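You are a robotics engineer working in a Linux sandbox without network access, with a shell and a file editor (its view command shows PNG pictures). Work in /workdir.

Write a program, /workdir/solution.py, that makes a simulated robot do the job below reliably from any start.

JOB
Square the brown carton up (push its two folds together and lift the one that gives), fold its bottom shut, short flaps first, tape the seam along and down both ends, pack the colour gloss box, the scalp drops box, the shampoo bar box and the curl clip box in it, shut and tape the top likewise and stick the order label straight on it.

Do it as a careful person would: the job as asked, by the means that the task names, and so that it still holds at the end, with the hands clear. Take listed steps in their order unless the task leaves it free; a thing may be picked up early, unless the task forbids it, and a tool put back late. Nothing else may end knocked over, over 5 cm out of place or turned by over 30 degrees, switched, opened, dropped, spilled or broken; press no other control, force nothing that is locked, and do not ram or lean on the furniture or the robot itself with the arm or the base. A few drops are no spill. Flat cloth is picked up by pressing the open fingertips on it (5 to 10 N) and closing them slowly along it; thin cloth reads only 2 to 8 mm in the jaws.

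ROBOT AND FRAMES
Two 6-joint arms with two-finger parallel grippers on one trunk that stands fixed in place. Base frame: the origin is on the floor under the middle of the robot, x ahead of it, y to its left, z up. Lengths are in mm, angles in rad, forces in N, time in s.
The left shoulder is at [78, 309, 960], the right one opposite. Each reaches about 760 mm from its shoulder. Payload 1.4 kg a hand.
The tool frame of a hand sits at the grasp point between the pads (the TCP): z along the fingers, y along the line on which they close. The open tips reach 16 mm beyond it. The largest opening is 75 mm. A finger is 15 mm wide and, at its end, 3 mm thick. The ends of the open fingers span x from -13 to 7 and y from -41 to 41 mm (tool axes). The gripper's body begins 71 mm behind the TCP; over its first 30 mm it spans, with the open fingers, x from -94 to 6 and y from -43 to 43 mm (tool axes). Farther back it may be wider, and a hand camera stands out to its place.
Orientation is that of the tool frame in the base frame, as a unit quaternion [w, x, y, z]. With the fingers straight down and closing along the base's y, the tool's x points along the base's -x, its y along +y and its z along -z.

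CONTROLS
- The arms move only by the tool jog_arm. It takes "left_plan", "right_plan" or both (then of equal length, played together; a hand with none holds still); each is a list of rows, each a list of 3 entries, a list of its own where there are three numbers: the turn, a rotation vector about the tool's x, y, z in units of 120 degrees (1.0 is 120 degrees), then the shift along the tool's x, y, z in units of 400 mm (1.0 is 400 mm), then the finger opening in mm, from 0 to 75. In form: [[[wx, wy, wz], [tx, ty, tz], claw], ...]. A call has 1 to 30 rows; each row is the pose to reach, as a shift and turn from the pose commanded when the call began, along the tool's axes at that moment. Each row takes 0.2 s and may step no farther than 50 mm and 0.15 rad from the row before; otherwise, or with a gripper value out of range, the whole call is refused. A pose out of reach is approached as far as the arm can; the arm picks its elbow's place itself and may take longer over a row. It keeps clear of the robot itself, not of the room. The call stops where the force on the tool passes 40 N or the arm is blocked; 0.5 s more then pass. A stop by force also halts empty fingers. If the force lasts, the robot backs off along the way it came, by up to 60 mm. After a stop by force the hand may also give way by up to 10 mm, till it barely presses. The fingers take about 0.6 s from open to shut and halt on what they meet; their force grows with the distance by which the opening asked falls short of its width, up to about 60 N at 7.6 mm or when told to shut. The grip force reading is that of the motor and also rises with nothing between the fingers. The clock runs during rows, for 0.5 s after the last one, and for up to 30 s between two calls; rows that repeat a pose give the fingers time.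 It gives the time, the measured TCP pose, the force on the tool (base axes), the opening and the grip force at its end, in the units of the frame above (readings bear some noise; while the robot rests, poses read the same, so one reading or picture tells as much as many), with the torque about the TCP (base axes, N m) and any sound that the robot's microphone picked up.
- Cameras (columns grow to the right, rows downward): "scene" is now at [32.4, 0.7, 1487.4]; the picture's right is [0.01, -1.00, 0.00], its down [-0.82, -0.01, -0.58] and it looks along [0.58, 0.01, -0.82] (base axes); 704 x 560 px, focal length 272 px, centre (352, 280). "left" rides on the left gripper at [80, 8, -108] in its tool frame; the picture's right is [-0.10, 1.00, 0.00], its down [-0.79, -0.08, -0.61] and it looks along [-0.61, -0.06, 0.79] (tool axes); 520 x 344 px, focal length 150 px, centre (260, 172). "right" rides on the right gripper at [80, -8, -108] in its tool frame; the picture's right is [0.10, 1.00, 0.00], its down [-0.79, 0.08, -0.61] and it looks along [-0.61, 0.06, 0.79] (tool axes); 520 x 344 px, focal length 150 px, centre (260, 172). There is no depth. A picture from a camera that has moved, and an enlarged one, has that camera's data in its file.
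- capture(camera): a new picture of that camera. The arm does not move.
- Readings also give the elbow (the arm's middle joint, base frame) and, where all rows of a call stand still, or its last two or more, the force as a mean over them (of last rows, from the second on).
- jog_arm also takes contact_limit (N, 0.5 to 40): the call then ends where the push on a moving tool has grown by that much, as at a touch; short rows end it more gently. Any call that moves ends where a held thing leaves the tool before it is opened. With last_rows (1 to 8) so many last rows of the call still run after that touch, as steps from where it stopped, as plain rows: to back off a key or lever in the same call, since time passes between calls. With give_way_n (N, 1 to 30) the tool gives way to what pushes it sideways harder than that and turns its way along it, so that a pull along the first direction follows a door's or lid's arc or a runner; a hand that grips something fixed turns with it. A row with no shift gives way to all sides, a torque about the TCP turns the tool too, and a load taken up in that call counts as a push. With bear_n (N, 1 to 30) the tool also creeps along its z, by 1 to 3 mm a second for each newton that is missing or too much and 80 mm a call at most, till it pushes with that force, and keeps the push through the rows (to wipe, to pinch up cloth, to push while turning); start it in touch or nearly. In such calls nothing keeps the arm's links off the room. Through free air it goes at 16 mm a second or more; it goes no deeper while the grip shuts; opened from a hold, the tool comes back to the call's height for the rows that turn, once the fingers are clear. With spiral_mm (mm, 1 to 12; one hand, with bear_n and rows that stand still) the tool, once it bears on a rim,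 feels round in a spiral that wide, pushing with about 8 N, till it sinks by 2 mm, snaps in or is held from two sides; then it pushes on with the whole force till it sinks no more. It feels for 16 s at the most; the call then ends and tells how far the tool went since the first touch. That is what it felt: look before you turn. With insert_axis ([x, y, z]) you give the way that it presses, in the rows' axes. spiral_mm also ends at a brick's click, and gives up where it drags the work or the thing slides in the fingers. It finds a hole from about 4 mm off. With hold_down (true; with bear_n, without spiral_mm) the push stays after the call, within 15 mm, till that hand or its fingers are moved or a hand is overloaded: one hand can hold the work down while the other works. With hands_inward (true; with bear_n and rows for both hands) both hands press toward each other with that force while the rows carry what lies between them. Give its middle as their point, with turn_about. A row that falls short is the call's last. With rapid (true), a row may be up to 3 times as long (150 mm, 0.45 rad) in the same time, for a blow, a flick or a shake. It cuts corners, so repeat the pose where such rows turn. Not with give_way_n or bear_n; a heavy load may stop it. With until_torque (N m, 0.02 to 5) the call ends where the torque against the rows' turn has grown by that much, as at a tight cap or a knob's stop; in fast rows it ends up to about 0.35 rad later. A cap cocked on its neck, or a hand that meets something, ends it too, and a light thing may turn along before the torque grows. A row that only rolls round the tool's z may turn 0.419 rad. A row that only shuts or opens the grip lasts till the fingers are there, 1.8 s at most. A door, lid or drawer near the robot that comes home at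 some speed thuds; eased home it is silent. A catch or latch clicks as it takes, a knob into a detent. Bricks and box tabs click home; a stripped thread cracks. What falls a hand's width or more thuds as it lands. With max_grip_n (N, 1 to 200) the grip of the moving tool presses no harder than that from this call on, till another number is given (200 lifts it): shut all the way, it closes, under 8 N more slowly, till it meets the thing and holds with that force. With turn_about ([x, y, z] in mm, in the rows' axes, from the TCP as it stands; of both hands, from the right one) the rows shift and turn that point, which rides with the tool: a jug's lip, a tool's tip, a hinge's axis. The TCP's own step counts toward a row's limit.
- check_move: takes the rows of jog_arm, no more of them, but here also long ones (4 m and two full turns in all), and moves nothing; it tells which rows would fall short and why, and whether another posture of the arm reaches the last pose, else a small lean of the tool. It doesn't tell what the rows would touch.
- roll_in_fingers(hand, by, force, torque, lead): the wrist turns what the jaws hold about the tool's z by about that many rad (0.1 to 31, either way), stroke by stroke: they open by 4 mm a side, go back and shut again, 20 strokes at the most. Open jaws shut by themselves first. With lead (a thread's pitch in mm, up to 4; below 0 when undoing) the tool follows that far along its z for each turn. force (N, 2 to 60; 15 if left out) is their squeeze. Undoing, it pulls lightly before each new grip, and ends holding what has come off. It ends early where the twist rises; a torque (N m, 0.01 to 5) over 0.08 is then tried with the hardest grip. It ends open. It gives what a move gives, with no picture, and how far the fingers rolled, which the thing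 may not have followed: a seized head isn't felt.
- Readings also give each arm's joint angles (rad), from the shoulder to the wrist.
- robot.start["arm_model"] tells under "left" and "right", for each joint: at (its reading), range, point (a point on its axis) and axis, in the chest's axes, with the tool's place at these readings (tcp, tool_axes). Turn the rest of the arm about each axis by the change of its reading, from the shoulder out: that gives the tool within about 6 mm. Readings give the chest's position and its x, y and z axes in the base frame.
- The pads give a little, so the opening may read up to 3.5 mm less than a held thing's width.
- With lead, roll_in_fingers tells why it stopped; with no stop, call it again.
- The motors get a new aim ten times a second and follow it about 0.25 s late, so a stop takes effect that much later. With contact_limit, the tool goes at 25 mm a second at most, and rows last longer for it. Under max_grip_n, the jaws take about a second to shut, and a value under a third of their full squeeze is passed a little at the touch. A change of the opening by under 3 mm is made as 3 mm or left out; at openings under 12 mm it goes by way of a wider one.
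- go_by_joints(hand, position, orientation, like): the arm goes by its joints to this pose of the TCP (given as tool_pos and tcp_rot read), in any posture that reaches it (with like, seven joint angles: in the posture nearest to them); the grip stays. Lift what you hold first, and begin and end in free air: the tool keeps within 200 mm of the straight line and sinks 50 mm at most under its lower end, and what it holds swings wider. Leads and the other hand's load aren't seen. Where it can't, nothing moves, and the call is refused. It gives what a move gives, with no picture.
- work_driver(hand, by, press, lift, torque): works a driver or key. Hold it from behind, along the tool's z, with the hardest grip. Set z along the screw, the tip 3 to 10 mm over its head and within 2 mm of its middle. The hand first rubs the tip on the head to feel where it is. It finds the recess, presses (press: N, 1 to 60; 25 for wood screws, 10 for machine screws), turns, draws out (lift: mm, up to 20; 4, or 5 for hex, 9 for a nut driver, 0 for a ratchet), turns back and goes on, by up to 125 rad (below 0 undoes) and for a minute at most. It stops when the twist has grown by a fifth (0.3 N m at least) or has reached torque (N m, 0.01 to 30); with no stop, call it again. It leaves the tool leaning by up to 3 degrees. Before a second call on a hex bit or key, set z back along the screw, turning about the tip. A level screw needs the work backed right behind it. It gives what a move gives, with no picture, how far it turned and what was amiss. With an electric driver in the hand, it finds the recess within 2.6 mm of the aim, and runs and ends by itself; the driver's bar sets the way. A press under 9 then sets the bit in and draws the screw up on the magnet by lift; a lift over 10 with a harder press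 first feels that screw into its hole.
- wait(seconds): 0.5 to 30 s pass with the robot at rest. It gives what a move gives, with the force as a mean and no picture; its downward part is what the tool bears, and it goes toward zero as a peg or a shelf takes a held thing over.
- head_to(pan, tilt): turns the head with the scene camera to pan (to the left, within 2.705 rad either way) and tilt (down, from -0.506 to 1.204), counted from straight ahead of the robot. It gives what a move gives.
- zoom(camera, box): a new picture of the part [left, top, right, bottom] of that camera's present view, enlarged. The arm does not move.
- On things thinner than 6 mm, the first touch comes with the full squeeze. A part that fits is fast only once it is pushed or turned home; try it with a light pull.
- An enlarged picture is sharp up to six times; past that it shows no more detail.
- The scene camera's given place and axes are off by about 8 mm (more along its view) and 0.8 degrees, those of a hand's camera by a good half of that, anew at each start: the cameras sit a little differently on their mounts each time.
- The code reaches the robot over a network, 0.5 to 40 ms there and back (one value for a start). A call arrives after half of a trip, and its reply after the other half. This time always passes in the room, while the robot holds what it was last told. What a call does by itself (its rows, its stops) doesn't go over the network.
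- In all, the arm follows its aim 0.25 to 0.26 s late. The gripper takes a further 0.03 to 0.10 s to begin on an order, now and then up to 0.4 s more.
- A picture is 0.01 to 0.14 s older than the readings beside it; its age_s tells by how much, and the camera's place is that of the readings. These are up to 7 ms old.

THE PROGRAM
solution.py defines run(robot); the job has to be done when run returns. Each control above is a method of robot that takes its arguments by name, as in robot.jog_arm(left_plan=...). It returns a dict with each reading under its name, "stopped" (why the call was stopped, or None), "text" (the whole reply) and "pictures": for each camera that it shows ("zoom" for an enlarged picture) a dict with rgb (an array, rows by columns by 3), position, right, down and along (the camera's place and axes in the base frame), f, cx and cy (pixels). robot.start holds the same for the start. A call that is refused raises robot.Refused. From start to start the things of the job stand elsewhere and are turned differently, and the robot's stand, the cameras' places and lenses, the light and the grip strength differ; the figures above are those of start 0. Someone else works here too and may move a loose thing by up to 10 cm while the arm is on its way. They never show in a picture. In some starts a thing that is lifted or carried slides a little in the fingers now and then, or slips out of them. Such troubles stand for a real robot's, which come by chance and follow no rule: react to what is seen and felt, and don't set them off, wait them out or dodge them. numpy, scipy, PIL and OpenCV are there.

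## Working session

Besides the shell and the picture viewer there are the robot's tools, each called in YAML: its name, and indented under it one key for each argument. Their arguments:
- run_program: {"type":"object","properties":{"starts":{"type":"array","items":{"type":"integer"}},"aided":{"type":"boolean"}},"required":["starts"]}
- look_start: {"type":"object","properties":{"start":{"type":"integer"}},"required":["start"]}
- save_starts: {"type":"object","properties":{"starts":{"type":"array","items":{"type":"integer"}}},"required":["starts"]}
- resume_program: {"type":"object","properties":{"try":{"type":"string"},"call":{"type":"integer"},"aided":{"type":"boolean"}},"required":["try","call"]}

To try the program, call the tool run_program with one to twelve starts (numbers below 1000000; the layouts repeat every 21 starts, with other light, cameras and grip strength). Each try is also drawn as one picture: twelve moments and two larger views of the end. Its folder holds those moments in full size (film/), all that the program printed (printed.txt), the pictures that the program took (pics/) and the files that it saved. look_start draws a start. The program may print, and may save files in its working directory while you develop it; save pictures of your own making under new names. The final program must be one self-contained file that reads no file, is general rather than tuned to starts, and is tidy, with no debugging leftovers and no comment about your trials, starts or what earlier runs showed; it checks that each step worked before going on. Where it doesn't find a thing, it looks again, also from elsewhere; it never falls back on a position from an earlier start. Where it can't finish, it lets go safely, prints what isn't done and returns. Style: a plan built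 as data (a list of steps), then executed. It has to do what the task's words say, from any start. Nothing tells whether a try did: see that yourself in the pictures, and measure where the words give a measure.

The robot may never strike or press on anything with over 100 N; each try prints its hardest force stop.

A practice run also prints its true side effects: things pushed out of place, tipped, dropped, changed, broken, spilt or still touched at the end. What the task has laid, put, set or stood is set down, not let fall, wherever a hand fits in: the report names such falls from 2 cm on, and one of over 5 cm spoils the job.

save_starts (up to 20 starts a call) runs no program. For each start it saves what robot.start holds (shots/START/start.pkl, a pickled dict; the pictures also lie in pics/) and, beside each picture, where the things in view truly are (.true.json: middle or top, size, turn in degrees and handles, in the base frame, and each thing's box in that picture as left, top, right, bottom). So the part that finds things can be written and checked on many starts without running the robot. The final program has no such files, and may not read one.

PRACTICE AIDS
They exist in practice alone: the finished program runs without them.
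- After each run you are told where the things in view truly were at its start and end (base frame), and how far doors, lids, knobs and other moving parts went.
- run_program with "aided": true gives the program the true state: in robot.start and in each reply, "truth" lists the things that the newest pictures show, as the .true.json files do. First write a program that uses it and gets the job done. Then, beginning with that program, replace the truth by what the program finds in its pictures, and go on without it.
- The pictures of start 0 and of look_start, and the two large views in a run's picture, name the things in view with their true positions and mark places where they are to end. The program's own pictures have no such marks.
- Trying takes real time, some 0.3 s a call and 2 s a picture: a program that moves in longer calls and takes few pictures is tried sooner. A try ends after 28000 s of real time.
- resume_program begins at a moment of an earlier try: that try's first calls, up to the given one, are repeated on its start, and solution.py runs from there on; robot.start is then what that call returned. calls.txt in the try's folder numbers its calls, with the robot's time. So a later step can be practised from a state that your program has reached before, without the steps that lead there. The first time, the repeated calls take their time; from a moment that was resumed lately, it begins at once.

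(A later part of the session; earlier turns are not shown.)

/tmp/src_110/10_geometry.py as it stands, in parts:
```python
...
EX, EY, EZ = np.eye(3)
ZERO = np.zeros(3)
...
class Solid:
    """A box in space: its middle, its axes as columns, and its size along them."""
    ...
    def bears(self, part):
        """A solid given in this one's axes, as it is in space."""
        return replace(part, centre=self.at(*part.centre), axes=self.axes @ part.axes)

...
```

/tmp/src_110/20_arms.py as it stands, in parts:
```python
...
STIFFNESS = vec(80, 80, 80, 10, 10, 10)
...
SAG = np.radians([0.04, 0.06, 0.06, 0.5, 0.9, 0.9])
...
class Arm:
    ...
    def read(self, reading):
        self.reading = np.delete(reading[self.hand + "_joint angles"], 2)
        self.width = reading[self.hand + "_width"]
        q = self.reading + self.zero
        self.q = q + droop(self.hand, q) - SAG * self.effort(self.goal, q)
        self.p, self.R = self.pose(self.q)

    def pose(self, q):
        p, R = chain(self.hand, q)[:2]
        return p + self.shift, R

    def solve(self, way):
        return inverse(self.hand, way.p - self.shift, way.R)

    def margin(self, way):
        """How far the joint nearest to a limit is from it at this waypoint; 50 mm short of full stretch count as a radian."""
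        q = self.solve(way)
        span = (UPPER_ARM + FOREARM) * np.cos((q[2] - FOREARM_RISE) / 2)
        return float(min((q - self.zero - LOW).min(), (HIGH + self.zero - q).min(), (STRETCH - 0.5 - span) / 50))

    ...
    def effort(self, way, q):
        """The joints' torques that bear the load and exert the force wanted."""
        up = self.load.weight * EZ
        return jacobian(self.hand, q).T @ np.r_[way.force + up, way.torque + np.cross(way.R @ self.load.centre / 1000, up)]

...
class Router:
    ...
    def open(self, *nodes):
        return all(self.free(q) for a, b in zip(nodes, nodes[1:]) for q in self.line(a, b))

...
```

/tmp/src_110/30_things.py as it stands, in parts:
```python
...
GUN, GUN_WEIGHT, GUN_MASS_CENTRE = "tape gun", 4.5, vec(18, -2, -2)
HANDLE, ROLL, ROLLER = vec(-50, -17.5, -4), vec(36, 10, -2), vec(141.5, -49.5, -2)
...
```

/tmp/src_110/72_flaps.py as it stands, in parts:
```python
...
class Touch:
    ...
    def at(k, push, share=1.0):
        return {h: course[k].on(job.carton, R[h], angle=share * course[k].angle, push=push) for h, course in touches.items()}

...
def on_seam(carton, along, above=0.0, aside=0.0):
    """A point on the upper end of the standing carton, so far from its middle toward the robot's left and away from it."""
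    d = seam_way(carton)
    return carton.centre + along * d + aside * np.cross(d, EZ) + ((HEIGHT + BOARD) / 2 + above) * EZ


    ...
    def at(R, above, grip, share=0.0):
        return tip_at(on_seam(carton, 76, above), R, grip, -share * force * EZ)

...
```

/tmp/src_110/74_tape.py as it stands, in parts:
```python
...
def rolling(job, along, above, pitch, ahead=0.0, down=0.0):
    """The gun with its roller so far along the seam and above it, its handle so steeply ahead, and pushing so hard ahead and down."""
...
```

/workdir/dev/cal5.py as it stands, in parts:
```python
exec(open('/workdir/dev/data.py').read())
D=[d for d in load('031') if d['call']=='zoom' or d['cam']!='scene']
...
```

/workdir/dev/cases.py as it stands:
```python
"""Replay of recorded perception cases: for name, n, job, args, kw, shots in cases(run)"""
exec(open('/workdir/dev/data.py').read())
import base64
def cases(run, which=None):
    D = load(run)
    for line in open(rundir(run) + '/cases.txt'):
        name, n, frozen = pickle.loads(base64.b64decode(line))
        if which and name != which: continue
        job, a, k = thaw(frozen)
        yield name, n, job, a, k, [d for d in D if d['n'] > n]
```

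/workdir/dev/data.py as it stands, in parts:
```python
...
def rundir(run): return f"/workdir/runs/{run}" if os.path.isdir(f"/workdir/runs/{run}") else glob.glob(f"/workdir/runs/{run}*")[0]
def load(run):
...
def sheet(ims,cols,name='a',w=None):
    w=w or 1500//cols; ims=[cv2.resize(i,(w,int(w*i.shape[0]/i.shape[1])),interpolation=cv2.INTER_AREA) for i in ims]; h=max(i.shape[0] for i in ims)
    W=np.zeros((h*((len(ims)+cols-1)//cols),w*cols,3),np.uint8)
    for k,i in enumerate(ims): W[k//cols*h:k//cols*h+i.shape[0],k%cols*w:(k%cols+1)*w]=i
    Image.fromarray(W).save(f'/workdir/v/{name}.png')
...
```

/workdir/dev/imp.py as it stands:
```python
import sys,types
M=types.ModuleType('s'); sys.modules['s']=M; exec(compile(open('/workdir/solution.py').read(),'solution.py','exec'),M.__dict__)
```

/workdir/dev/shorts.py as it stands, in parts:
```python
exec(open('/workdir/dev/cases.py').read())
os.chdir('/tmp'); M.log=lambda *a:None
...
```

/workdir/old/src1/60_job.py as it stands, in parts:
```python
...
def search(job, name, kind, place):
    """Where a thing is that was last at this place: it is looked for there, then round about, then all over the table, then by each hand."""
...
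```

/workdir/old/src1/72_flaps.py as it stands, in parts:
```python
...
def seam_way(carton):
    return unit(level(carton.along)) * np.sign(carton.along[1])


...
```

run_program:
  starts: [94,100,101,98]
  aided: true

```text
start 94: the program ran to its end; ended at 1514 s after 809 calls; force stops 0; side effects: none; picture: runs/111_start94/film.png
truly, at the start (base frame, mm): brown carton middle [463.0, -290.0, 742.0], turned -99.0 degrees; colour gloss box middle [404.0, 154.0, 758.0], turned 67.0 degrees; brown carton inside top [421.0, -283.0, 818.0], turned -99.0 degrees; scalp drops box middle [380.0, 30.0, 758.0], turned -87.0 degrees; shampoo bar box middle [424.0, -55.0, 755.0], turned -167.0 degrees; curl clip box middle [517.0, 58.0, 752.0], turned -87.0 degrees; order label middle [606.0, -13.0, 815.0], turned -84.0 degrees; brown carton front bottom flap middle [378.0, -276.0, 742.0], turned to 0.0 degrees (shut 90.0, open 0.0); brown carton left bottom flap middle [387.0, -242.0, 748.0], turned to 0.0 degrees (shut 90.0, open 0.0); brown carton back bottom flap middle [354.0, -424.0, 751.0], turned to 0.0 degrees (shut 90.0, open 0.0); brown carton left wall middle [469.0, -255.0, 748.0], turned to 2.0 degrees (shut 90.0, open 0.0); brown carton back wall middle [439.0, -438.0, 751.0], turned to 178.0 degrees (shut 90.0, open 0.0); brown carton left top flap middle [550.0, -268.0, 748.0], turned to 0.0 degrees (shut 90.0, open 0.0); brown carton front top flap middle [548.0, -304.0, 742.0], turned to 0.0 degrees (shut 90.0, open 0.0); brown carton back top flap middle [524.0, -452.0, 751.0], turned to 0.0 degrees (shut 90.0, open 0.0)
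truly, at the end (base frame, mm): brown carton middle [326.0, -120.0, 790.0], turned 109.0 degrees; colour gloss box middle [440.0, -127.0, 765.0], turned 19.0 degrees; brown carton inside top [398.0, -95.0, 748.0], turned 109.0 degrees; scalp drops box middle [419.0, 226.0, 758.0], turned -102.0 degrees; order label middle [606.0, -13.0, 815.0], turned -84.0 degrees; brown carton left top flap middle [436.0, -203.0, 872.0], turned to 0.0 degrees (shut 90.0, open 0.0); brown carton back top flap middle [472.0, -74.0, 876.0], turned to 0.6 degrees (shut 90.0, open 0.0); brown carton front top flap middle [327.0, -120.0, 876.0], turned to 1.2 degrees (shut 90.0, open 0.0); brown carton left wall middle [436.0, -203.0, 790.0], turned to 91.6 degrees (shut 90.0, open 0.0); brown carton back wall middle [473.0, -74.0, 790.0], turned to 88.4 degrees (shut 90.0, open 0.0); brown carton right top flap middle [363.0, 8.0, 872.0], turned to -0.0 degrees (shut 90.0, open 0.0); brown carton left bottom flap middle [424.0, -167.0, 746.0], turned to 90.0 degrees (shut 90.0, open 0.0); brown carton back bottom flap middle [436.0, -87.0, 742.0], turned to 90.3 degrees (shut 90.0, open 0.0); brown carton front bottom flap middle [362.0, -108.0, 742.0], turned to 90.3 degrees (shut 90.0, open 0.0); brown carton right wall middle [363.0, 8.0, 790.0], turned to 91.6 degrees (shut 90.0, open 0.0); brown carton right bottom flap middle [374.0, -28.0, 746.0], turned to 90.0 degrees (shut 90.0, open 0.0)
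truly, parts that move: brown carton front bottom flap turns from 90 (shut) to 0 (open) degrees: 0 at the start, -0.2 to 90.4 on the way, 90.3 at the end; brown carton left bottom flap turns from 90 (shut) to 0 (open) degrees: 0 at the start, 0 to 155.4 on the way, 90 at the end; brown carton back bottom flap turns from 90 (shut) to 0 (open) degrees: 0 at the start, -9.5 to 90.4 on the way, 90.3 at the end; brown carton left wall turns from 90 (shut) to 0 (open) degrees: 2 at the start, 2 to 135 on the way, 91.6 at the end; brown carton back wall turns from 90 (shut) to 0 (open) degrees: 178 at the start, 45 to 178 on the way, 88.4 at the end; brown carton left top flap turns from 90 (shut) to 0 (open) degrees: 0 at the start, 0 to 0 on the way, 0 at the end; brown carton front top flap turns from 90 (shut) to 0 (open) degrees: 0 at the start, -0.5 to 6.2 on the way, 1.2 at the end; brown carton back top flap turns from 90 (shut) to 0 (open) degrees: 0 at the start, -0.7 to 1.9 on the way, 0.6 at the end
room: the fingers do not get round the shampoo bar box

start 100: the program ran to its end; ended at 1492 s after 792 calls; force stops 1, the hardest at 40 N; side effects: none; picture: runs/111_start100/film.png
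truly, at the start (base frame, mm): brown carton middle [429.0, -200.0, 742.0], turned -63.0 degrees; colour gloss box middle [436.0, 150.0, 758.0], turned -101.0 degrees; brown carton inside top [391.0, -219.0, 818.0], turned -63.0 degrees; scalp drops box middle [397.0, 64.0, 758.0], turned -117.0 degrees; shampoo bar box middle [360.0, -27.0, 755.0], turned -98.0 degrees; curl clip box middle [498.0, 15.0, 752.0], turned 91.0 degrees; order label middle [678.0, 37.0, 815.0], turned -95.0 degrees; brown carton left bottom flap middle [339.0, -206.0, 748.0], turned to 0.0 degrees (shut 90.0, open 0.0); brown carton front bottom flap middle [352.0, -239.0, 742.0], turned to 0.0 degrees (shut 90.0, open 0.0); brown carton left wall middle [413.0, -168.0, 748.0], turned to 2.0 degrees (shut 90.0, open 0.0); brown carton back bottom flap middle [421.0, -372.0, 751.0], turned to 0.0 degrees (shut 90.0, open 0.0); brown carton back wall middle [498.0, -333.0, 751.0], turned to 178.0 degrees (shut 90.0, open 0.0); brown carton left top flap middle [486.0, -130.0, 748.0], turned to 0.0 degrees (shut 90.0, open 0.0); brown carton front top flap middle [505.0, -160.0, 742.0], turned to 0.0 degrees (shut 90.0, open 0.0); brown carton back top flap middle [574.0, -293.0, 751.0], turned to 0.0 degrees (shut 90.0, open 0.0)
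truly, at the end (base frame, mm): brown carton middle [336.0, -119.0, 790.0], turned 105.0 degrees; colour gloss box middle [446.0, -124.0, 765.0], turned -165.0 degrees; shampoo bar box middle [420.0, 244.0, 755.0], turned -100.0 degrees; brown carton left top flap middle [438.0, -205.0, 872.0], turned to -0.1 degrees (shut 90.0, open 0.0); brown carton back top flap middle [483.0, -74.0, 876.0], turned to 0.1 degrees (shut 90.0, open 0.0); brown carton front top flap middle [337.0, -119.0, 876.0], turned to 1.2 degrees (shut 90.0, open 0.0); brown carton right top flap middle [381.0, 12.0, 872.0], turned to -0.6 degrees (shut 90.0, open 0.0); brown carton left wall middle [438.0, -205.0, 790.0], turned to 87.4 degrees (shut 90.0, open 0.0); brown carton back wall middle [483.0, -74.0, 790.0], turned to 92.6 degrees (shut 90.0, open 0.0); brown carton left bottom flap middle [427.0, -168.0, 746.0], turned to 89.9 degrees (shut 90.0, open 0.0); brown carton back bottom flap middle [446.0, -84.0, 742.0], turned to 90.2 degrees (shut 90.0, open 0.0); brown carton front bottom flap middle [373.0, -110.0, 742.0], turned to 90.2 degrees (shut 90.0, open 0.0); brown carton right wall middle [382.0, 11.0, 790.0], turned to 87.4 degrees (shut 90.0, open 0.0); brown carton right bottom flap middle [393.0, -25.0, 746.0], turned to 89.9 degrees (shut 90.0, open 0.0); red tape gun middle [496.0, -578.0, 769.0], turned 30.0 degrees; carton leaflet middle [824.0, -326.0, 873.0], turned -90.0 degrees
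truly, parts that move: brown carton left bottom flap turns from 90 (shut) to 0 (open) degrees: 0 at the start, 0 to 152 on the way, 89.9 at the end; brown carton front bottom flap turns from 90 (shut) to 0 (open) degrees: 0 at the start, -1.1 to 90.3 on the way, 90.2 at the end; brown carton left wall turns from 90 (shut) to 0 (open) degrees: 2 at the start, 2 to 135 on the way, 87.4 at the end; brown carton back bottom flap turns from 90 (shut) to 0 (open) degrees: 0 at the start, -8.3 to 90.3 on the way, 90.2 at the end; brown carton back wall turns from 90 (shut) to 0 (open) degrees: 178 at the start, 45 to 178 on the way, 92.6 at the end; brown carton left top flap turns from 90 (shut) to 0 (open) degrees: 0 at the start, -0.1 to 0 on the way, -0.1 at the end; brown carton front top flap turns from 90 (shut) to 0 (open) degrees: 0 at the start, -0.2 to 2.4 on the way, 1.2 at the end; brown carton back top flap turns from 90 (shut) to 0 (open) degrees: 0 at the start, -0.3 to 1.5 on the way, 0.1 at the end

start 101: the program ran to its end; ended at 1413 s after 716 calls; force stops 1, the hardest at 40 N; side effects: none; picture: runs/111_start101/film.png
truly, at the start (base frame, mm): brown carton middle [427.0, -69.0, 742.0], turned -91.0 degrees; colour gloss box middle [387.0, 365.0, 758.0], turned -97.0 degrees; brown carton inside top [385.0, -69.0, 818.0], turned -91.0 degrees; scalp drops box middle [458.0, 228.0, 758.0], turned -49.0 degrees; shampoo bar box middle [341.0, 110.0, 755.0], turned -88.0 degrees; curl clip box middle [484.0, 119.0, 752.0], turned -100.0 degrees; order label middle [624.0, 176.0, 815.0], turned -99.0 degrees; brown carton left bottom flap middle [345.0, -33.0, 748.0], turned to 0.0 degrees (shut 90.0, open 0.0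); brown carton front bottom flap middle [340.0, -68.0, 742.0], turned to 0.0 degrees (shut 90.0, open 0.0); brown carton left wall middle [427.0, -34.0, 748.0], turned to 2.0 degrees (shut 90.0, open 0.0); brown carton back bottom flap middle [338.0, -218.0, 751.0], turned to 0.0 degrees (shut 90.0, open 0.0); brown carton back wall middle [424.0, -219.0, 751.0], turned to 178.0 degrees (shut 90.0, open 0.0); brown carton left top flap middle [510.0, -36.0, 748.0], turned to 0.0 degrees (shut 90.0, open 0.0); brown carton front top flap middle [513.0, -71.0, 742.0], turned to 0.0 degrees (shut 90.0, open 0.0); brown carton back top flap middle [510.0, -221.0, 751.0], turned to 0.0 degrees (shut 90.0, open 0.0); label feeder middle [649.0, 172.0, 777.0], turned -99.0 degrees
truly, at the end (base frame, mm): brown carton middle [321.0, -118.0, 790.0], turned 106.0 degrees; colour gloss box middle [433.0, -123.0, 765.0], turned -165.0 degrees; brown carton inside top [394.0, -97.0, 748.0], turned 106.0 degrees; scalp drops box middle [458.0, 228.0, 758.0], turned -49.0 degrees; brown carton left top flap middle [422.0, -195.0, 872.0], turned to 10.8 degrees (shut 90.0, open 0.0); brown carton back top flap middle [470.0, -69.0, 876.0], turned to -4.9 degrees (shut 90.0, open 0.0); brown carton front top flap middle [322.0, -118.0, 876.0], turned to 1.3 degrees (shut 90.0, open 0.0); brown carton left wall middle [425.0, -202.0, 790.0], turned to 87.5 degrees (shut 90.0, open 0.0); brown carton back wall middle [467.0, -70.0, 790.0], turned to 92.5 degrees (shut 90.0, open 0.0); brown carton right top flap middle [363.0, 13.0, 872.0], turned to -0.0 degrees (shut 90.0, open 0.0); brown carton left bottom flap middle [413.0, -165.0, 746.0], turned to 89.9 degrees (shut 90.0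, open 0.0); brown carton back bottom flap middle [430.0, -80.0, 742.0], turned to 90.3 degrees (shut 90.0, open 0.0); brown carton front bottom flap middle [357.0, -108.0, 742.0], turned to 90.3 degrees (shut 90.0, open 0.0); brown carton right wall middle [363.0, 13.0, 790.0], turned to 87.5 degrees (shut 90.0, open 0.0); brown carton right bottom flap middle [375.0, -23.0, 746.0], turned to 89.9 degrees (shut 90.0, open 0.0); red tape gun middle [447.0, -458.0, 769.0], turned 40.0 degrees
truly, parts that move: brown carton left bottom flap turns from 90 (shut) to 0 (open) degrees: 0 at the start, -0.1 to 154.9 on the way, 89.9 at the end; brown carton front bottom flap turns from 90 (shut) to 0 (open) degrees: 0 at the start, -1.9 to 90.4 on the way, 90.3 at the end; brown carton left wall turns from 90 (shut) to 0 (open) degrees: 2 at the start, 2 to 130 on the way, 87.5 at the end; brown carton back bottom flap turns from 90 (shut) to 0 (open) degrees: 0 at the start, -12.5 to 90.4 on the way, 90.3 at the end; brown carton back wall turns from 90 (shut) to 0 (open) degrees: 178 at the start, 50 to 178 on the way, 92.5 at the end; brown carton left top flap turns from 90 (shut) to 0 (open) degrees: 0 at the start, 0 to 26.9 on the way, 10.8 at the end; brown carton front top flap turns from 90 (shut) to 0 (open) degrees: 0 at the start, -0.4 to 2 on the way, 1.3 at the end; brown carton back top flap turns from 90 (shut) to 0 (open) degrees: 0 at the start, -17.3 to 0 on the way, -4.9 at the end

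start 98: the program ran to its end; ended at 1369 s after 710 calls; force stops 0; side effects: none; picture: runs/111_start98/film.png
truly, at the start (base frame, mm): brown carton middle [527.0, -153.0, 742.0], turned -84.0 degrees; colour gloss box middle [578.0, 162.0, 758.0], turned -60.0 degrees; brown carton inside top [485.0, -158.0, 818.0], turned -84.0 degrees; scalp drops box middle [428.0, 216.0, 758.0], turned -29.0 degrees; shampoo bar box middle [444.0, 47.0, 755.0], turned -62.0 degrees; curl clip box middle [621.0, 45.0, 752.0], turned -40.0 degrees; order label middle [718.0, 123.0, 815.0], turned -94.0 degrees; brown carton left bottom flap middle [441.0, -127.0, 748.0], turned to 0.0 degrees (shut 90.0, open 0.0); brown carton front bottom flap middle [441.0, -162.0, 742.0], turned to 0.0 degrees (shut 90.0, open 0.0); brown carton back bottom flap middle [457.0, -311.0, 751.0], turned to 0.0 degrees (shut 90.0, open 0.0); brown carton left wall middle [523.0, -118.0, 748.0], turned to 2.0 degrees (shut 90.0, open 0.0); brown carton back wall middle [542.0, -302.0, 751.0], turned to 178.0 degrees (shut 90.0, open 0.0); brown carton left top flap middle [605.0, -110.0, 748.0], turned to 0.0 degrees (shut 90.0, open 0.0); brown carton back top flap middle [628.0, -293.0, 751.0], turned to 0.0 degrees (shut 90.0, open 0.0)
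truly, at the end (base frame, mm): brown carton middle [352.0, -103.0, 790.0], turned 107.0 degrees; colour gloss box middle [468.0, -109.0, 765.0], turned -163.0 degrees; scalp drops box middle [428.0, 216.0, 758.0], turned -29.0 degrees; curl clip box middle [454.0, 126.0, 752.0], turned -96.0 degrees; brown carton left top flap middle [457.0, -185.0, 872.0], turned to 0.0 degrees (shut 90.0, open 0.0); brown carton back top flap middle [498.0, -53.0, 876.0], turned to -0.4 degrees (shut 90.0, open 0.0); brown carton front top flap middle [353.0, -103.0, 876.0], turned to 1.2 degrees (shut 90.0, open 0.0); brown carton left wall middle [457.0, -185.0, 790.0], turned to 87.5 degrees (shut 90.0, open 0.0); brown carton back wall middle [497.0, -53.0, 790.0], turned to 92.5 degrees (shut 90.0, open 0.0); brown carton right top flap middle [392.0, 29.0, 872.0], turned to -0.0 degrees (shut 90.0, open 0.0); brown carton left bottom flap middle [445.0, -149.0, 746.0], turned to 89.9 degrees (shut 90.0, open 0.0); brown carton back bottom flap middle [461.0, -64.0, 742.0], turned to 90.1 degrees (shut 90.0, open 0.0); brown carton front bottom flap middle [389.0, -92.0, 742.0], turned to 90.2 degrees (shut 90.0, open 0.0); brown carton right wall middle [392.0, 29.0, 790.0], turned to 87.5 degrees (shut 90.0, open 0.0); brown carton right bottom flap middle [405.0, -7.0, 746.0], turned to 89.9 degrees (shut 90.0, open 0.0); carton leaflet middle [843.0, -213.0, 873.0], turned -81.0 degrees
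truly, parts that move: brown carton left bottom flap turns from 90 (shut) to 0 (open) degrees: 0 at the start, -0.1 to 151.9 on the way, 89.9 at the end; brown carton front bottom flap turns from 90 (shut) to 0 (open) degrees: 0 at the start, -0.4 to 90.4 on the way, 90.2 at the end; brown carton back bottom flap turns from 90 (shut) to 0 (open) degrees: 0 at the start, -8.5 to 90.1 on the way, 90.1 at the end; brown carton left wall turns from 90 (shut) to 0 (open) degrees: 2 at the start, 2 to 135 on the way, 87.5 at the end; brown carton back wall turns from 90 (shut) to 0 (open) degrees: 178 at the start, 45 to 178 on the way, 92.5 at the end; brown carton left top flap turns from 90 (shut) to 0 (open) degrees: 0 at the start, 0 to 0 on the way, 0 at the end; brown carton back top flap turns from 90 (shut) to 0 (open) degrees: 0 at the start, -3.6 to 2.9 on the way, -0.4 at the end; brown carton front top flap turns from 90 (shut) to 0 (open) degrees: 0 at the start, -0.8 to 1.9 on the way, 1.2 at the end
```

```bash
cd /workdir; grep -A1 "ROLLER" runs/111_start94/out.txt | head -2 | cut -c1-700; for k in 94 101 100; do echo == $k; grep "ROLLER (\(-32\|40\)\|   tape" -A1 runs/111_start$k/out.txt | grep "ROLLER\|TRUE centre\|   tape \[.*,.*,.*,.*,.*,.*," | sed 's/band=.*//; s/{.*yaw/yaw/' | tr -s ' ' | cut -c1-200; done; for k in 94 100 101 98; do awk '/== upright done/{f=1} f' runs/111_start$k/out.txt | grep "lower\|carry\|seen\|TRUE" | tail -n 7 | tr -s ' ' | cut -c1-150; done
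```

```text
  ROLLER (-94.5, 12, 100, 1, 6) model [-92.6  -0.5  16.5] centre [-165.1   -2.8  147.7] axis [-1.  -0.7] F=[-1.7  4.6  7. ] lag=[ 0.  -0.6  1.1 -1.4 -0.  -0.4] sense=[-1 -1  1 -1 -1 -1] band=[[-0.0, -1.3, -2.1, -1.3, -1.2, -0.9], [0.4, 1.2, 0.9, 2.3, 1.1, 0.6]]
      TRUE centre [-168.8    3.6  144.2] carton off [11.5  6.1  0. ] 1.2 {'yaw': 92.0, 'tilt': 93, 'foot_top_z': [895.0, 1220.0], 'handles': [[471.0, -310.0, 1153.0]]}
== 94
 ROLLER (-32, 12, 80, 1.5, 6) model [-18.8 -0.1 15. ] centre [-48.1 -1.4 162. ] axis [-1.1 0. ] F=[-3.6 -5.1 -3.7] lag=[ 0.3 1. -1.2 1.4 2.6 -2.4] sense=[ 1 1 -1 1 1 -1] 
 TRUE centre [-52.9 5.3 159.2] carton off [11.4 6. 0. ] 1.1 yaw': -59.0, 'tilt': 92, 'foot_top_z': [911.0, 1234.0], 'handles': [[430.0, -172.0, 1163.0]]}
 ROLLER (40, 12, 70, 1.5, 6) model [63.2 5. 13.7] centre [ 56.2 1.6 163.4] axis [-1.6 -0.6] F=[-5.1 -3.3 -3.8] lag=[ 0.1 0.8 -1.3 2.8 3.1 -1.6] sense=[ 1 1 -1 1 1 1] 
 TRUE centre [ 51.4 9.3 162.3] carton off [11.6 6.2 -0. ] 1.3 yaw': -63.0, 'tilt': 92, 'foot_top_z': [910.0, 1242.0], 'handles': [[399.0, -60.0, 1160.0]]}
 tape [0.55, 0.58, 0.57, 0.58, 0.58, 0.57, 0.59, 0.57, 0.58, 0.57, 0.56, 0.56, 0.55]
 ROLLER (-32, 12, 80, 1.5, 6) model [-15.8 4. 13.2] centre [-45.5 0.7 160.1] axis [-1.4 -0.8] F=[-3.8 -4.1 -3.2] lag=[ 0. 1.1 -1.3 2.2 2.4 -2.3] sense=[ 1 1 -1 1 1 -1] 
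 TRUE centre [-50.5 6.3 158.4] carton off [12.6 5.9 -0.2] 1.3 yaw': -53.0, 'tilt': 93, 'foot_top_z': [911.0, 1233.0], 'handles': [[442.0, -174.0, 1163.0]]}
 ROLLER (40, 12, 70, 1.5, 6) model [62.2 6.9 12.6] centre [ 56. 2.7 162.3] axis [-1.8 -0.9] F=[-5.6 -3.4 -4.3] lag=[ 0.1 0.8 -0.8 2.8 2.9 -2.4] sense=[ 1 1 -1 1 1 -1] 
 TRUE centre [ 50.6 16.1 162.3] carton off [ 7.1 4.5 -0. ] 1.1 yaw': -64.0, 'tilt': 93, 'foot_top_z': [910.0, 1242.0], 'handles': [[418.0, -62.0, 1161.0]]}
 tape [0.53, 0.55, 0.55, 0.56, 0.57, 0.58, 0.57, 0.55, 0.57, 0.56, 0.55, 0.56, 0.56]
== 101
 ROLLER (-32, 12, 80, 1.5, 6) model [-18.4 2.5 11.7] centre [-47. 0.9 158.9] axis [-1.5 -0.2] F=[-2.2 -5.8 -2.8] lag=[ 0.2 1.1 -0.8 1.7 2.8 -1.8] sense=[ 1 1 -1 1 1 -1] 
 TRUE centre [-45. -1.5 160.2] carton off [2.5 2.8 0. ] 0.2 yaw': -61.0, 'tilt': 92, 'foot_top_z': [911.0, 1236.0], 'handles': [[417.0, -157.0, 1163.0]]}
 ROLLER (40, 12, 70, 1.5, 6) model [56.3 7.4 11.8] centre [ 52.6 2.9 161.6] axis [-1.2 -1. ] F=[-5.4 -3.5 -3.5] lag=[ 0.1 1. -1. 3.1 2.3 -0.7] sense=[ 1 1 -1 1 1 1] 
 TRUE centre [ 53.9 2.7 162.2] carton off [2.3 2.5 0. ] 0.3 yaw': -64.0, 'tilt': 92, 'foot_top_z': [910.0, 1242.0], 'handles': [[384.0, -49.0, 1158.0]]}
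 tape [0.47, 0.49, 0.48, 0.49, 0.49, 0.48, 0.48, 0.48, 0.47, 0.46, 0.47, 0.45, 0.45]
 ROLLER (-32, 12, 80, 1.5, 6) model [-19.3 -0.2 10.3] centre [-47.7 -0.9 157.5] axis [-1.6 0.2] F=[-2.6 -6.9 -2.5] lag=[ 0. 1.2 -1.2 1.5 2.7 -2.1] sense=[ 1 1 -1 1 1 -1] 
 TRUE centre [-45.4 -3.5 159.3] carton off [ 3.5 2.9 -0. ] 0.2 yaw': -57.0, 'tilt': 92, 'foot_top_z': [911.0, 1235.0], 'handles': [[417.0, -161.0, 1163.0]]}
 ROLLER (40, 12, 70, 1.5, 6) model [56.9 4.4 11. ] centre [ 53. 1.3 160.8] axis [-1.7 -0.4] F=[-5.1 -4.1 -3.1] lag=[-0.1 1.1 -1.2 2.6 2.7 -0.9] sense=[ 1 1 -1 1 1 1] 
 TRUE centre [ 53.9 0.1 162.3] carton off [ 3.5 2.8 -0. ] 0.2 yaw': -62.0, 'tilt': 92, 'foot_top_z': [910.0, 1242.0], 'handles': [[382.0, -53.0, 1159.0]]}
 tape [0.46, 0.49, 0.48, 0.46, 0.47, 0.47, 0.46, 0.46, 0.47, 0.46, 0.45, 0.46, 0.45]
== 100
 ROLLER (-32, 12, 80, 1.5, 6) model [-23.1 -2.9 7.6] centre [-49.9 -2.4 155.1] axis [-1.2 0.8] F=[-2.8 -5.1 -0.9] lag=[ 0.2 1. -0.7 1.4 2.4 -1.6] sense=[ 1 1 -1 1 1 -1] 
 TRUE centre [-44.9 -6.1 160.2] carton off [18.5 -0.7 0. ] 0.2 yaw': -64.0, 'tilt': 91, 'foot_top_z': [911.0, 1237.0], 'handles': [[439.0, -156.0, 1163.0]]}
 ROLLER (40, 12, 70, 1.5, 6) model [56.5 3.8 8.5] centre [ 52.2 0.4 158.4] axis [-1.5 -0.6] F=[-5.2 -3.6 -3. ] lag=[ 0.1 1.3 -1.3 3.4 2.8 -0.9] sense=[ 1 1 -1 1 1 1] 
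 TRUE centre [ 56.8 -2.7 162.2] carton off [18.8 -0.4 0. ] 0.2 yaw': -63.0, 'tilt': 92, 'foot_top_z': [910.0, 1243.0], 'handles': [[405.0, -46.0, 1159.0]]}
 tape [0.46, 0.49, 0.48, 0.47, 0.48, 0.47, 0.47, 0.47, 0.47, 0.46, 0.46, 0.45, 0.44]
 ROLLER (-32, 12, 80, 1.5, 6) model [-15.3 -5.9 7.2] centre [-44.6 -4.2 154.2] axis [-1.5 1.1] F=[-2.5 -4.8 -1.9] lag=[ 0.1 1.1 -1.2 0.4 2.8 -2.4] sense=[ 1 1 -1 1 1 -1] 
 TRUE centre [-39.1 -6.7 159.2] carton off [18.1 -2.5 0. ] 0.5 yaw': -60.0, 'tilt': 91, 'foot_top_z': [912.0, 1235.0], 'handles': [[428.0, -160.0, 1163.0]]}
 ROLLER (40, 12, 70, 1.5, 6) model [59.7 0.5 8.6] centre [ 55.6 -1.3 158.5] axis [-1.8 0. ] F=[-5.5 -4.1 -4. ] lag=[ 0. 1. -1.2 1.9 3. -1.4] sense=[ 1 1 -1 1 1 1] 
 TRUE centre [ 61.1 -3.4 162.2] carton off [19. -2.2 0. ] 0.7 yaw': -62.0, 'tilt': 92, 'foot_top_z': [910.0, 1243.0], 'handles': [[393.0, -51.0, 1159.0]]}
 tape [0.46, 0.47, 0.47, 0.46, 0.46, 0.46, 0.46, 0.45, 0.46, 0.45, 0.44, 0.45, 0.44]
 seen #764 [ 390.3 -102. 789.8] psi=-72.2 ang=91.2 fb=90 rb=90 bb=90 lb=90 s=[0.58, 0.58] moved=[10.3 1.5] 2.8
 TRUE #764 [399.4 -97.3 790. ] psi=-71.0 ang=91.6 lb=90 rb=90 fb=90 up=[0. 0.] n=11
carry colour gloss box left [ 0. -26.2 14.3] [0.0, -0.71, -0.71] [394.6 148.7 66. ] -> [ 427.9 -134.1 17.8]
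 lower #794 t=1492.1 l tip=[ 434.8 -156.1 949.1] e=[-0.4 -0.8 0.4] re=[-0.3 -0.2 0.1] w=35.4
 lower #797 t=1496.4 l tip=[ 436.9 -155.1 896.2] e=[ 1.7 0.3 -0.5] re=[-0.1 -0.2 -0.1] w=35.4
 lower #800 t=1500.6 l tip=[ 434.1 -153.6 843.1] e=[-1. 1.6 -3.4] re=[0.6 0.6 0.1] w=35.4
 lower #803 t=1505.5 l tip=[ 438.3 -169.2 774.4] e=[-1.2 -0.5 -0.3] re=[-0. -0. -0.1] w=35.4
 seen #753 [394. -96.9 789.8] psi=-75.2 ang=88.1 fb=90 rb=90 bb=90 lb=90 s=[0.48, 0.48] moved=[14. 6.6] -0.2
 TRUE #753 [409.8 -97.5 790. ] psi=-75.6 ang=87.4 rb=90 lb=90 fb=90 bb=90 up=[ 0. -0.] n=11
carry colour gloss box left [ 0. -26.2 14.3] [0.0, -0.71, -0.71] [419.5 149. 78.7] -> [ 429.9 -130.8 14.8]
 lower #778 t=1471.5 l tip=[ 435.3 -149.6 950.9] e=[ 1.2 0.6 -1.9] re=[ 0.1 -0.2 0.1] w=35.5
 lower #780 t=1474.7 l tip=[ 433.5 -150.6 901. ] e=[-0.4 -0.3 0.1] re=[-0.1 -0. -0.1] w=35.5
 lower #783 t=1478.9 l tip=[ 434.7 -148.9 849.9] e=[ 0.8 1.4 -1. ] re=[0.2 0.1 0.2] w=35.5
 lower #786 t=1483.9 l tip=[ 439.6 -165.9 782.4] e=[ 2. -1.9 3.3] re=[-0.5 -0.4 0. ] w=35.5
 seen #675 [393.2 -96.9 789.8] psi=-74.2 ang=87.3 fb=90 rb=90 bb=90 lb=90 s=[0.52, 0.53] moved=[13.2 6.7] 0.8
 TRUE #675 [393.5 -93.5 790. ] psi=-73.7 ang=87.5 lt=12 rb=90 lb=90 fb=90 bb=90 up=[0. 0.] n=11
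carry colour gloss box left [ 0. -26.2 14.3] [0.0, -0.71, -0.71] [386.2 361.4 82.9] -> [ 429.6 -130.2 15.8]
 lower #701 t=1391.9 l tip=[ 434.5 -150.6 947.5] e=[-1.1 0.3 -1.5] re=[0.2 0.2 0. ] w=35.3
 lower #703 t=1395.1 l tip=[ 434.4 -151.4 897. ] e=[-1.1 -0.4 -0. ] re=[ 0. 0.2 -0.1] w=35.3
 lower #706 t=1399.3 l tip=[ 434.8 -149.7 843.9] e=[-0.7 1.2 -3.1] re=[ 0.3 0.2 -0. ] w=35.3
 lower #709 t=1404.1 l tip=[ 437.6 -164.8 774. ] e=[-1.7 -0.3 -1.1] re=[ 0.1 0.1 -0.2] w=35.3
 seen #671 [412.7 -83.7 789.8] psi=-73.5 ang=87.0 fb=90 rb=90 bb=90 lb=90 s=[0.57, 0.58] moved=[11.6 2.2] 1.5
 TRUE #671 [423.9 -78.2 790. ] psi=-73.0 ang=87.5 rb=90 lb=90 fb=90 bb=90 up=[0. 0.] n=11
carry colour gloss box left [ 0. 26.2 14.3] [0.0, 0.71, -0.71] [563.2 157.6 -59.7] -> [ 449.5 -116.5 -163.5]
 lower #694 t=1345.6 l tip=[ 456.2 -136.8 950.8] e=[0.2 0.3 0. ] re=[ 0.1 -0.1 0.1] w=35.3
 lower #697 t=1350.2 l tip=[ 456.7 -136.1 898. ] e=[ 0.7 1. -0.8] re=[0.1 0. 0.1] w=35.3
 lower #700 t=1354.8 l tip=[ 453.9 -136.6 847.5] e=[-2. 0.5 -1.3] re=[0. 0.3 0.1] w=35.3
 lower #703 t=1359.6 l tip=[ 460.2 -152.1 777.9] e=[ 0.2 -1.4 1. ] re=[-0.4 -0.3 -0.2] w=35.3
```

```bash
cd /workdir; cat > /tmp/t3.py <<'EOF'
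exec(open('/workdir/dev/data.py').read())
import re
ims=[]
for k in (94,101,98):
    run=f'111_start{k}'; D=load(run); L=open(rundir(run)+'/out.txt').read().split('\n')
    ns=[int(re.search(r'#(\d+)',L[i-1]).group(1)) for i,l in enumerate(L) if l.startswith('  ROLLER (40')]
    for j,n in enumerate(ns):
        ds=[d for d in D if d['n']>n]; pre=[d for d in D if d['n']<n]
        for d in ([pre[-1],ds[0],ds[3]] if j==0 else [ds[0]]):
            im=d['shot']['rgb'].copy(); cv2.putText(im,f'{k} {d["n"]}',(4,30),0,1,(0,255,255),2); ims.append(im)
sheet(ims,4)
EOF
python3 /tmp/t3.py; for k in 98; do echo == $k; grep "ROLLER" -A1 runs/111_start$k/out.txt | grep "ROLLER\|TRUE centre" | sed 's/ F=.*//; s/{.*//' | tr -s ' ' | cut -c1-200; done
```

```text
== 98
 ROLLER (-94.5, 12, 100, 1, 6) model [-91. 0. 15.7] centre [-165.6 -3.7 145.6] axis [ 0.3 -0.6]
 TRUE centre [-165.1 -5.9 143.3] carton off [13.4 5.8 -0. ] 0.3 
 ROLLER (-32, 12, 80, 1.5, 6) model [-18.4 5.1 14.1] centre [-47.8 1.4 161. ] axis [-0.9 -0.8]
 TRUE centre [-47.6 -0.4 159.3] carton off [13.4 5.8 -0. ] 0.3 
 ROLLER (40, 12, 70, 1.5, 6) model [57.4 8.3 12.8] centre [ 52.5 3.1 162.6] axis [-1.3 -1.3]
 TRUE centre [ 51.5 3.7 162.2] carton off [13.5 5.9 0. ] 0.3 
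 ROLLER (-94.5, 12, 100, 1, 6) model [-88.4 -2.9 15.8] centre [-163.2 -4.7 145.8] axis [-0.5 -0.2]
 TRUE centre [-163. -9.6 143.2] carton off [17.4 6.3 0. ] -0.3 
 ROLLER (-32, 12, 80, 1.5, 6) model [-20.4 3.6 14.2] centre [-49.1 1.1 161.3] axis [-1.6 -0.5]
 TRUE centre [-48.4 -5.1 160.3] carton off [17.7 6.3 -0. ] -0.2 
 ROLLER (40, 12, 70, 1.5, 6) model [57. 6.4 13.5] centre [ 52.8 2. 163.3] axis [-1.9 -1. ]
 TRUE centre [ 51.5 1.6 162.2] carton off [13.4 4.8 0. ] -0.3 
```

View /workdir/v/a.png

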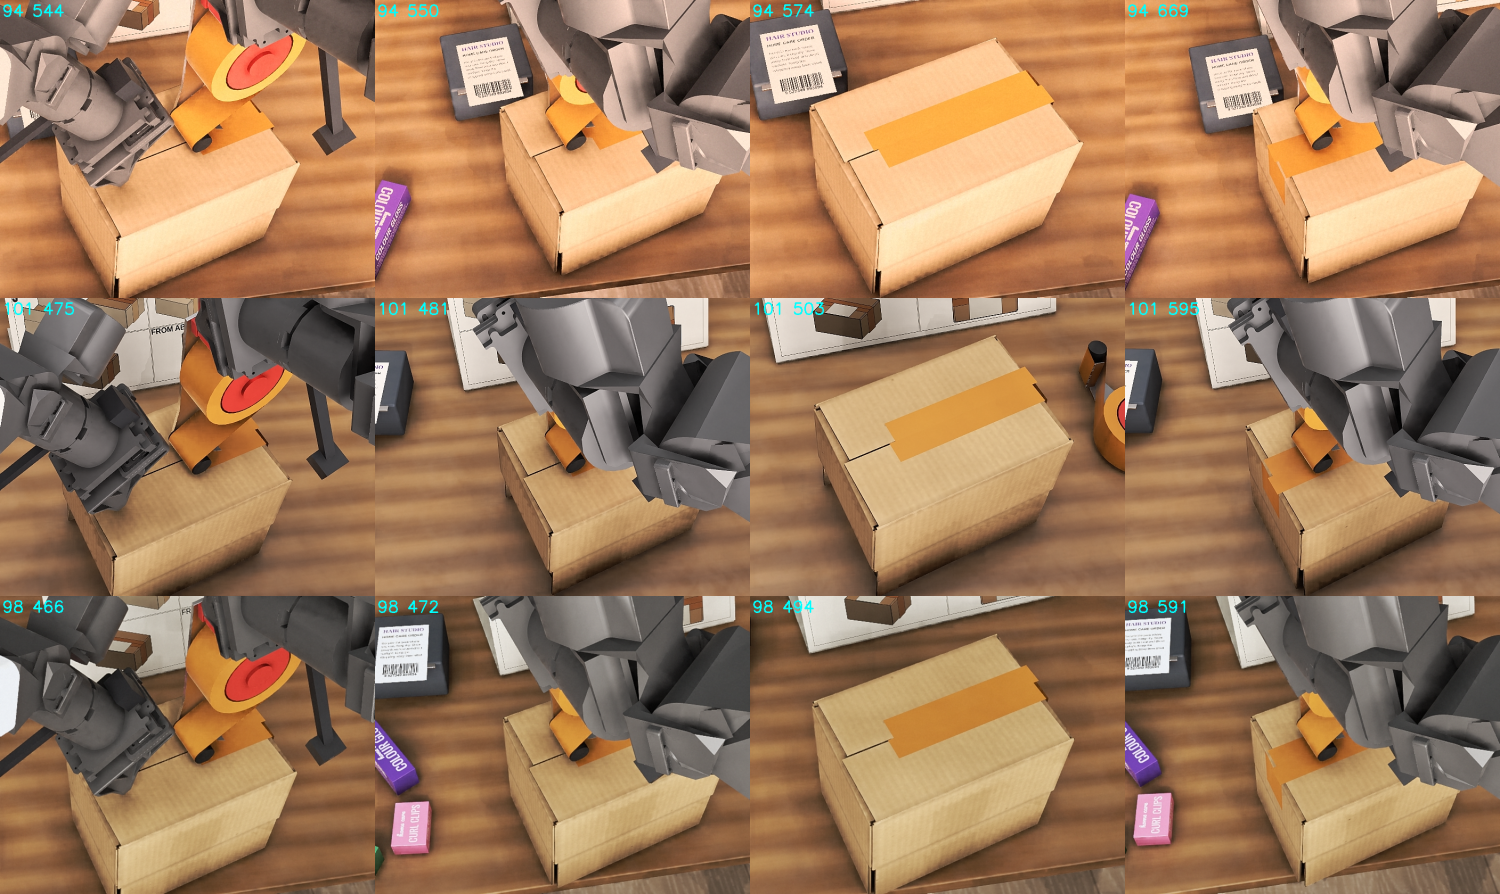

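```bash
cd /workdir; cat > /tmp/t4.py <<'EOF'
exec(open('/workdir/dev/cases.py').read())
for name,n,job,a,k,shots in cases('111_start94','reseat'):
    if job.held.name!=GUN or job.body.right.goal.p[2]<900: continue
    arm=job.body.right; c=job.carton; d=seam_way(c); F=np.column_stack([d,np.cross(d,EZ),EZ]); o=on_seam(c,0)
    print(n, arm.goal.p)
    for top in (0,1):
      if top: job.carton=replace(c,centre=c.centre-74*EZ); o=on_seam(job.carton,0)
      for pt in [(-94.5,12,100,1),(-74,12,100,1.5),(-32,12,80,1.5),(40,12,70,1.5),(55,12,70,.5),(55,12,75,.5)]:
        way=rolling(job,*pt); w0=rolling(job,*pt[:3]); q=arm.solve(way)
        dq=(arm.effort(way,q)-arm.effort(w0,q))*(1/STIFFNESS+SAG)
        gun=Solid(*arm.pose(q+dq),ZERO).bears(job.held.seat)
        print(pt,((gun.at(*ROLLER)-o)@F-(pt[0],0,12)).round(1),np.degrees(gun.axes[:,2]@F)[::2].round(1),np.degrees(dq).round(1),q.round(2).tolist(),round(arm.margin(way),2))
    break
EOF
python3 /tmp/t4.py; sed -n 234,275p src/72_flaps.py
```

```text
529 [ 491.7 -439.   995.6]
(-94.5, 12, 100, 1) [15.9 -5.3  0.1] [-1.2  0.7] [ 0.3  0.   0.1  1.  -1.5  1.4] [-0.23, -0.3, 2.01, 0.26, 1.02, -0.04] 0.99
(-74, 12, 100, 1.5) [22.8 -7.9  0.5] [-1.8  1. ] [ 0.4  0.   0.1  1.2 -2.3  2.1] [-0.16, -0.34, 2.04, 0.26, 1.09, -0.0] 1.01
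(-32, 12, 80, 1.5) [21.4  2.4  1.4] [-1.8 -0.5] [ 0.4 -0.  -0.  -0.4 -2.3  2.2] [0.43, -0.42, 2.06, 0.29, 1.76, -0.11] 0.99
(40, 12, 70, 1.5) [25.9  7.3  2.3] [-1.7 -1.3] [ 0.4 -0.  -0.2 -1.7 -2.3  2.2] [0.89, -0.24, 1.95, 0.29, 2.24, -0.09] 0.86
(55, 12, 70, 0.5) [8.9 2.5 0.6] [-0.6 -0.4] [ 0.1 -0.  -0.1 -0.6 -0.7  0.7] [0.93, -0.2, 1.92, 0.3, 2.28, -0.06] 0.82
(55, 12, 75, 0.5) [8.6 2.3 1.1] [-0.6 -0.4] [ 0.1 -0.  -0.1 -0.5 -0.8  0.7] [0.85, -0.26, 1.95, 0.3, 2.19, -0.02] 0.92
(-94.5, 12, 100, 1) [16.1 -5.6 -0.2] [-1.2  0.8] [ 0.3  0.   0.1  1.  -1.5  1.4] [-0.23, -0.28, 2.3, -0.04, 1.02, -0.04] 0.75
(-74, 12, 100, 1.5) [23.  -8.3  0.1] [-1.8  1.1] [ 0.4  0.1  0.2  1.2 -2.3  2.1] [-0.16, -0.32, 2.33, -0.04, 1.09, -0.0] 0.72
(-32, 12, 80, 1.5) [21.4  2.6  1.6] [-1.8 -0.5] [ 0.4 -0.  -0.1 -0.4 -2.3  2.2] [0.43, -0.43, 2.36, -0.01, 1.76, -0.11] 0.69
(40, 12, 70, 1.5) [26.3  7.9  2.9] [-1.7 -1.4] [ 0.4 -0.1 -0.2 -1.7 -2.3  2.2] [0.89, -0.22, 2.23, -0.01, 2.24, -0.09] 0.82
(55, 12, 70, 0.5) [9.  2.7 0.8] [-0.6 -0.4] [ 0.1 -0.  -0.1 -0.6 -0.7  0.7] [0.93, -0.18, 2.2, 0.0, 2.28, -0.06] 0.82
(55, 12, 75, 0.5) [8.8 2.4 1.3] [-0.6 -0.4] [ 0.1 -0.  -0.1 -0.5 -0.8  0.7] [0.85, -0.25, 2.24, 0.01, 2.19, -0.02] 0.81
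def hold_shut(job, end, beside, force=14):
    """Press the long flaps down with the left hand's fingers astride the seam, and keep them so, clear of the right hand at this waypoint."""
    body, carton = job.body, job.carton
    shut = carton.folded(WALLS, end, 90)
    among = job.solids("carton") + shut.solids()

    def at(R, above, grip, share=0.0):
        return tip_at(on_seam(carton, 76, above), R, grip, -share * force * EZ)

    R = feasible(job.aim(lambda h, axes: [(at(axes, above, 44), among) if h == "left" else (beside, TRUNK) for above in (0, 30, 60)],
                         {"left": astride(np.cross(seam_way(carton), EZ)), "right": [beside.R]}), "hold the flaps")["left"]
    job.travel(exact=1, left=at(R, 64, 70))
    body.move(left=[at(R, 36, 70), at(R, 22, 58, 0.5), at(R, 10, 46, 0.8), at(R, 1, 40, 1)], step=6, hold=2, tag='shut')
    job.carton = shut
    untaped = not any((name, end) in job.taped for name in SHORT)
    flaps = glimpse(job, *(shut.folded([name], end, 50) for name in LONG if untaped), shear=1).flaps
    if body.left.tip[2] - on_seam(carton, 76)[2] > 12 or min(flaps[name, end] for name in LONG) < 90:
        raise Failed("the long flaps do not shut")
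```

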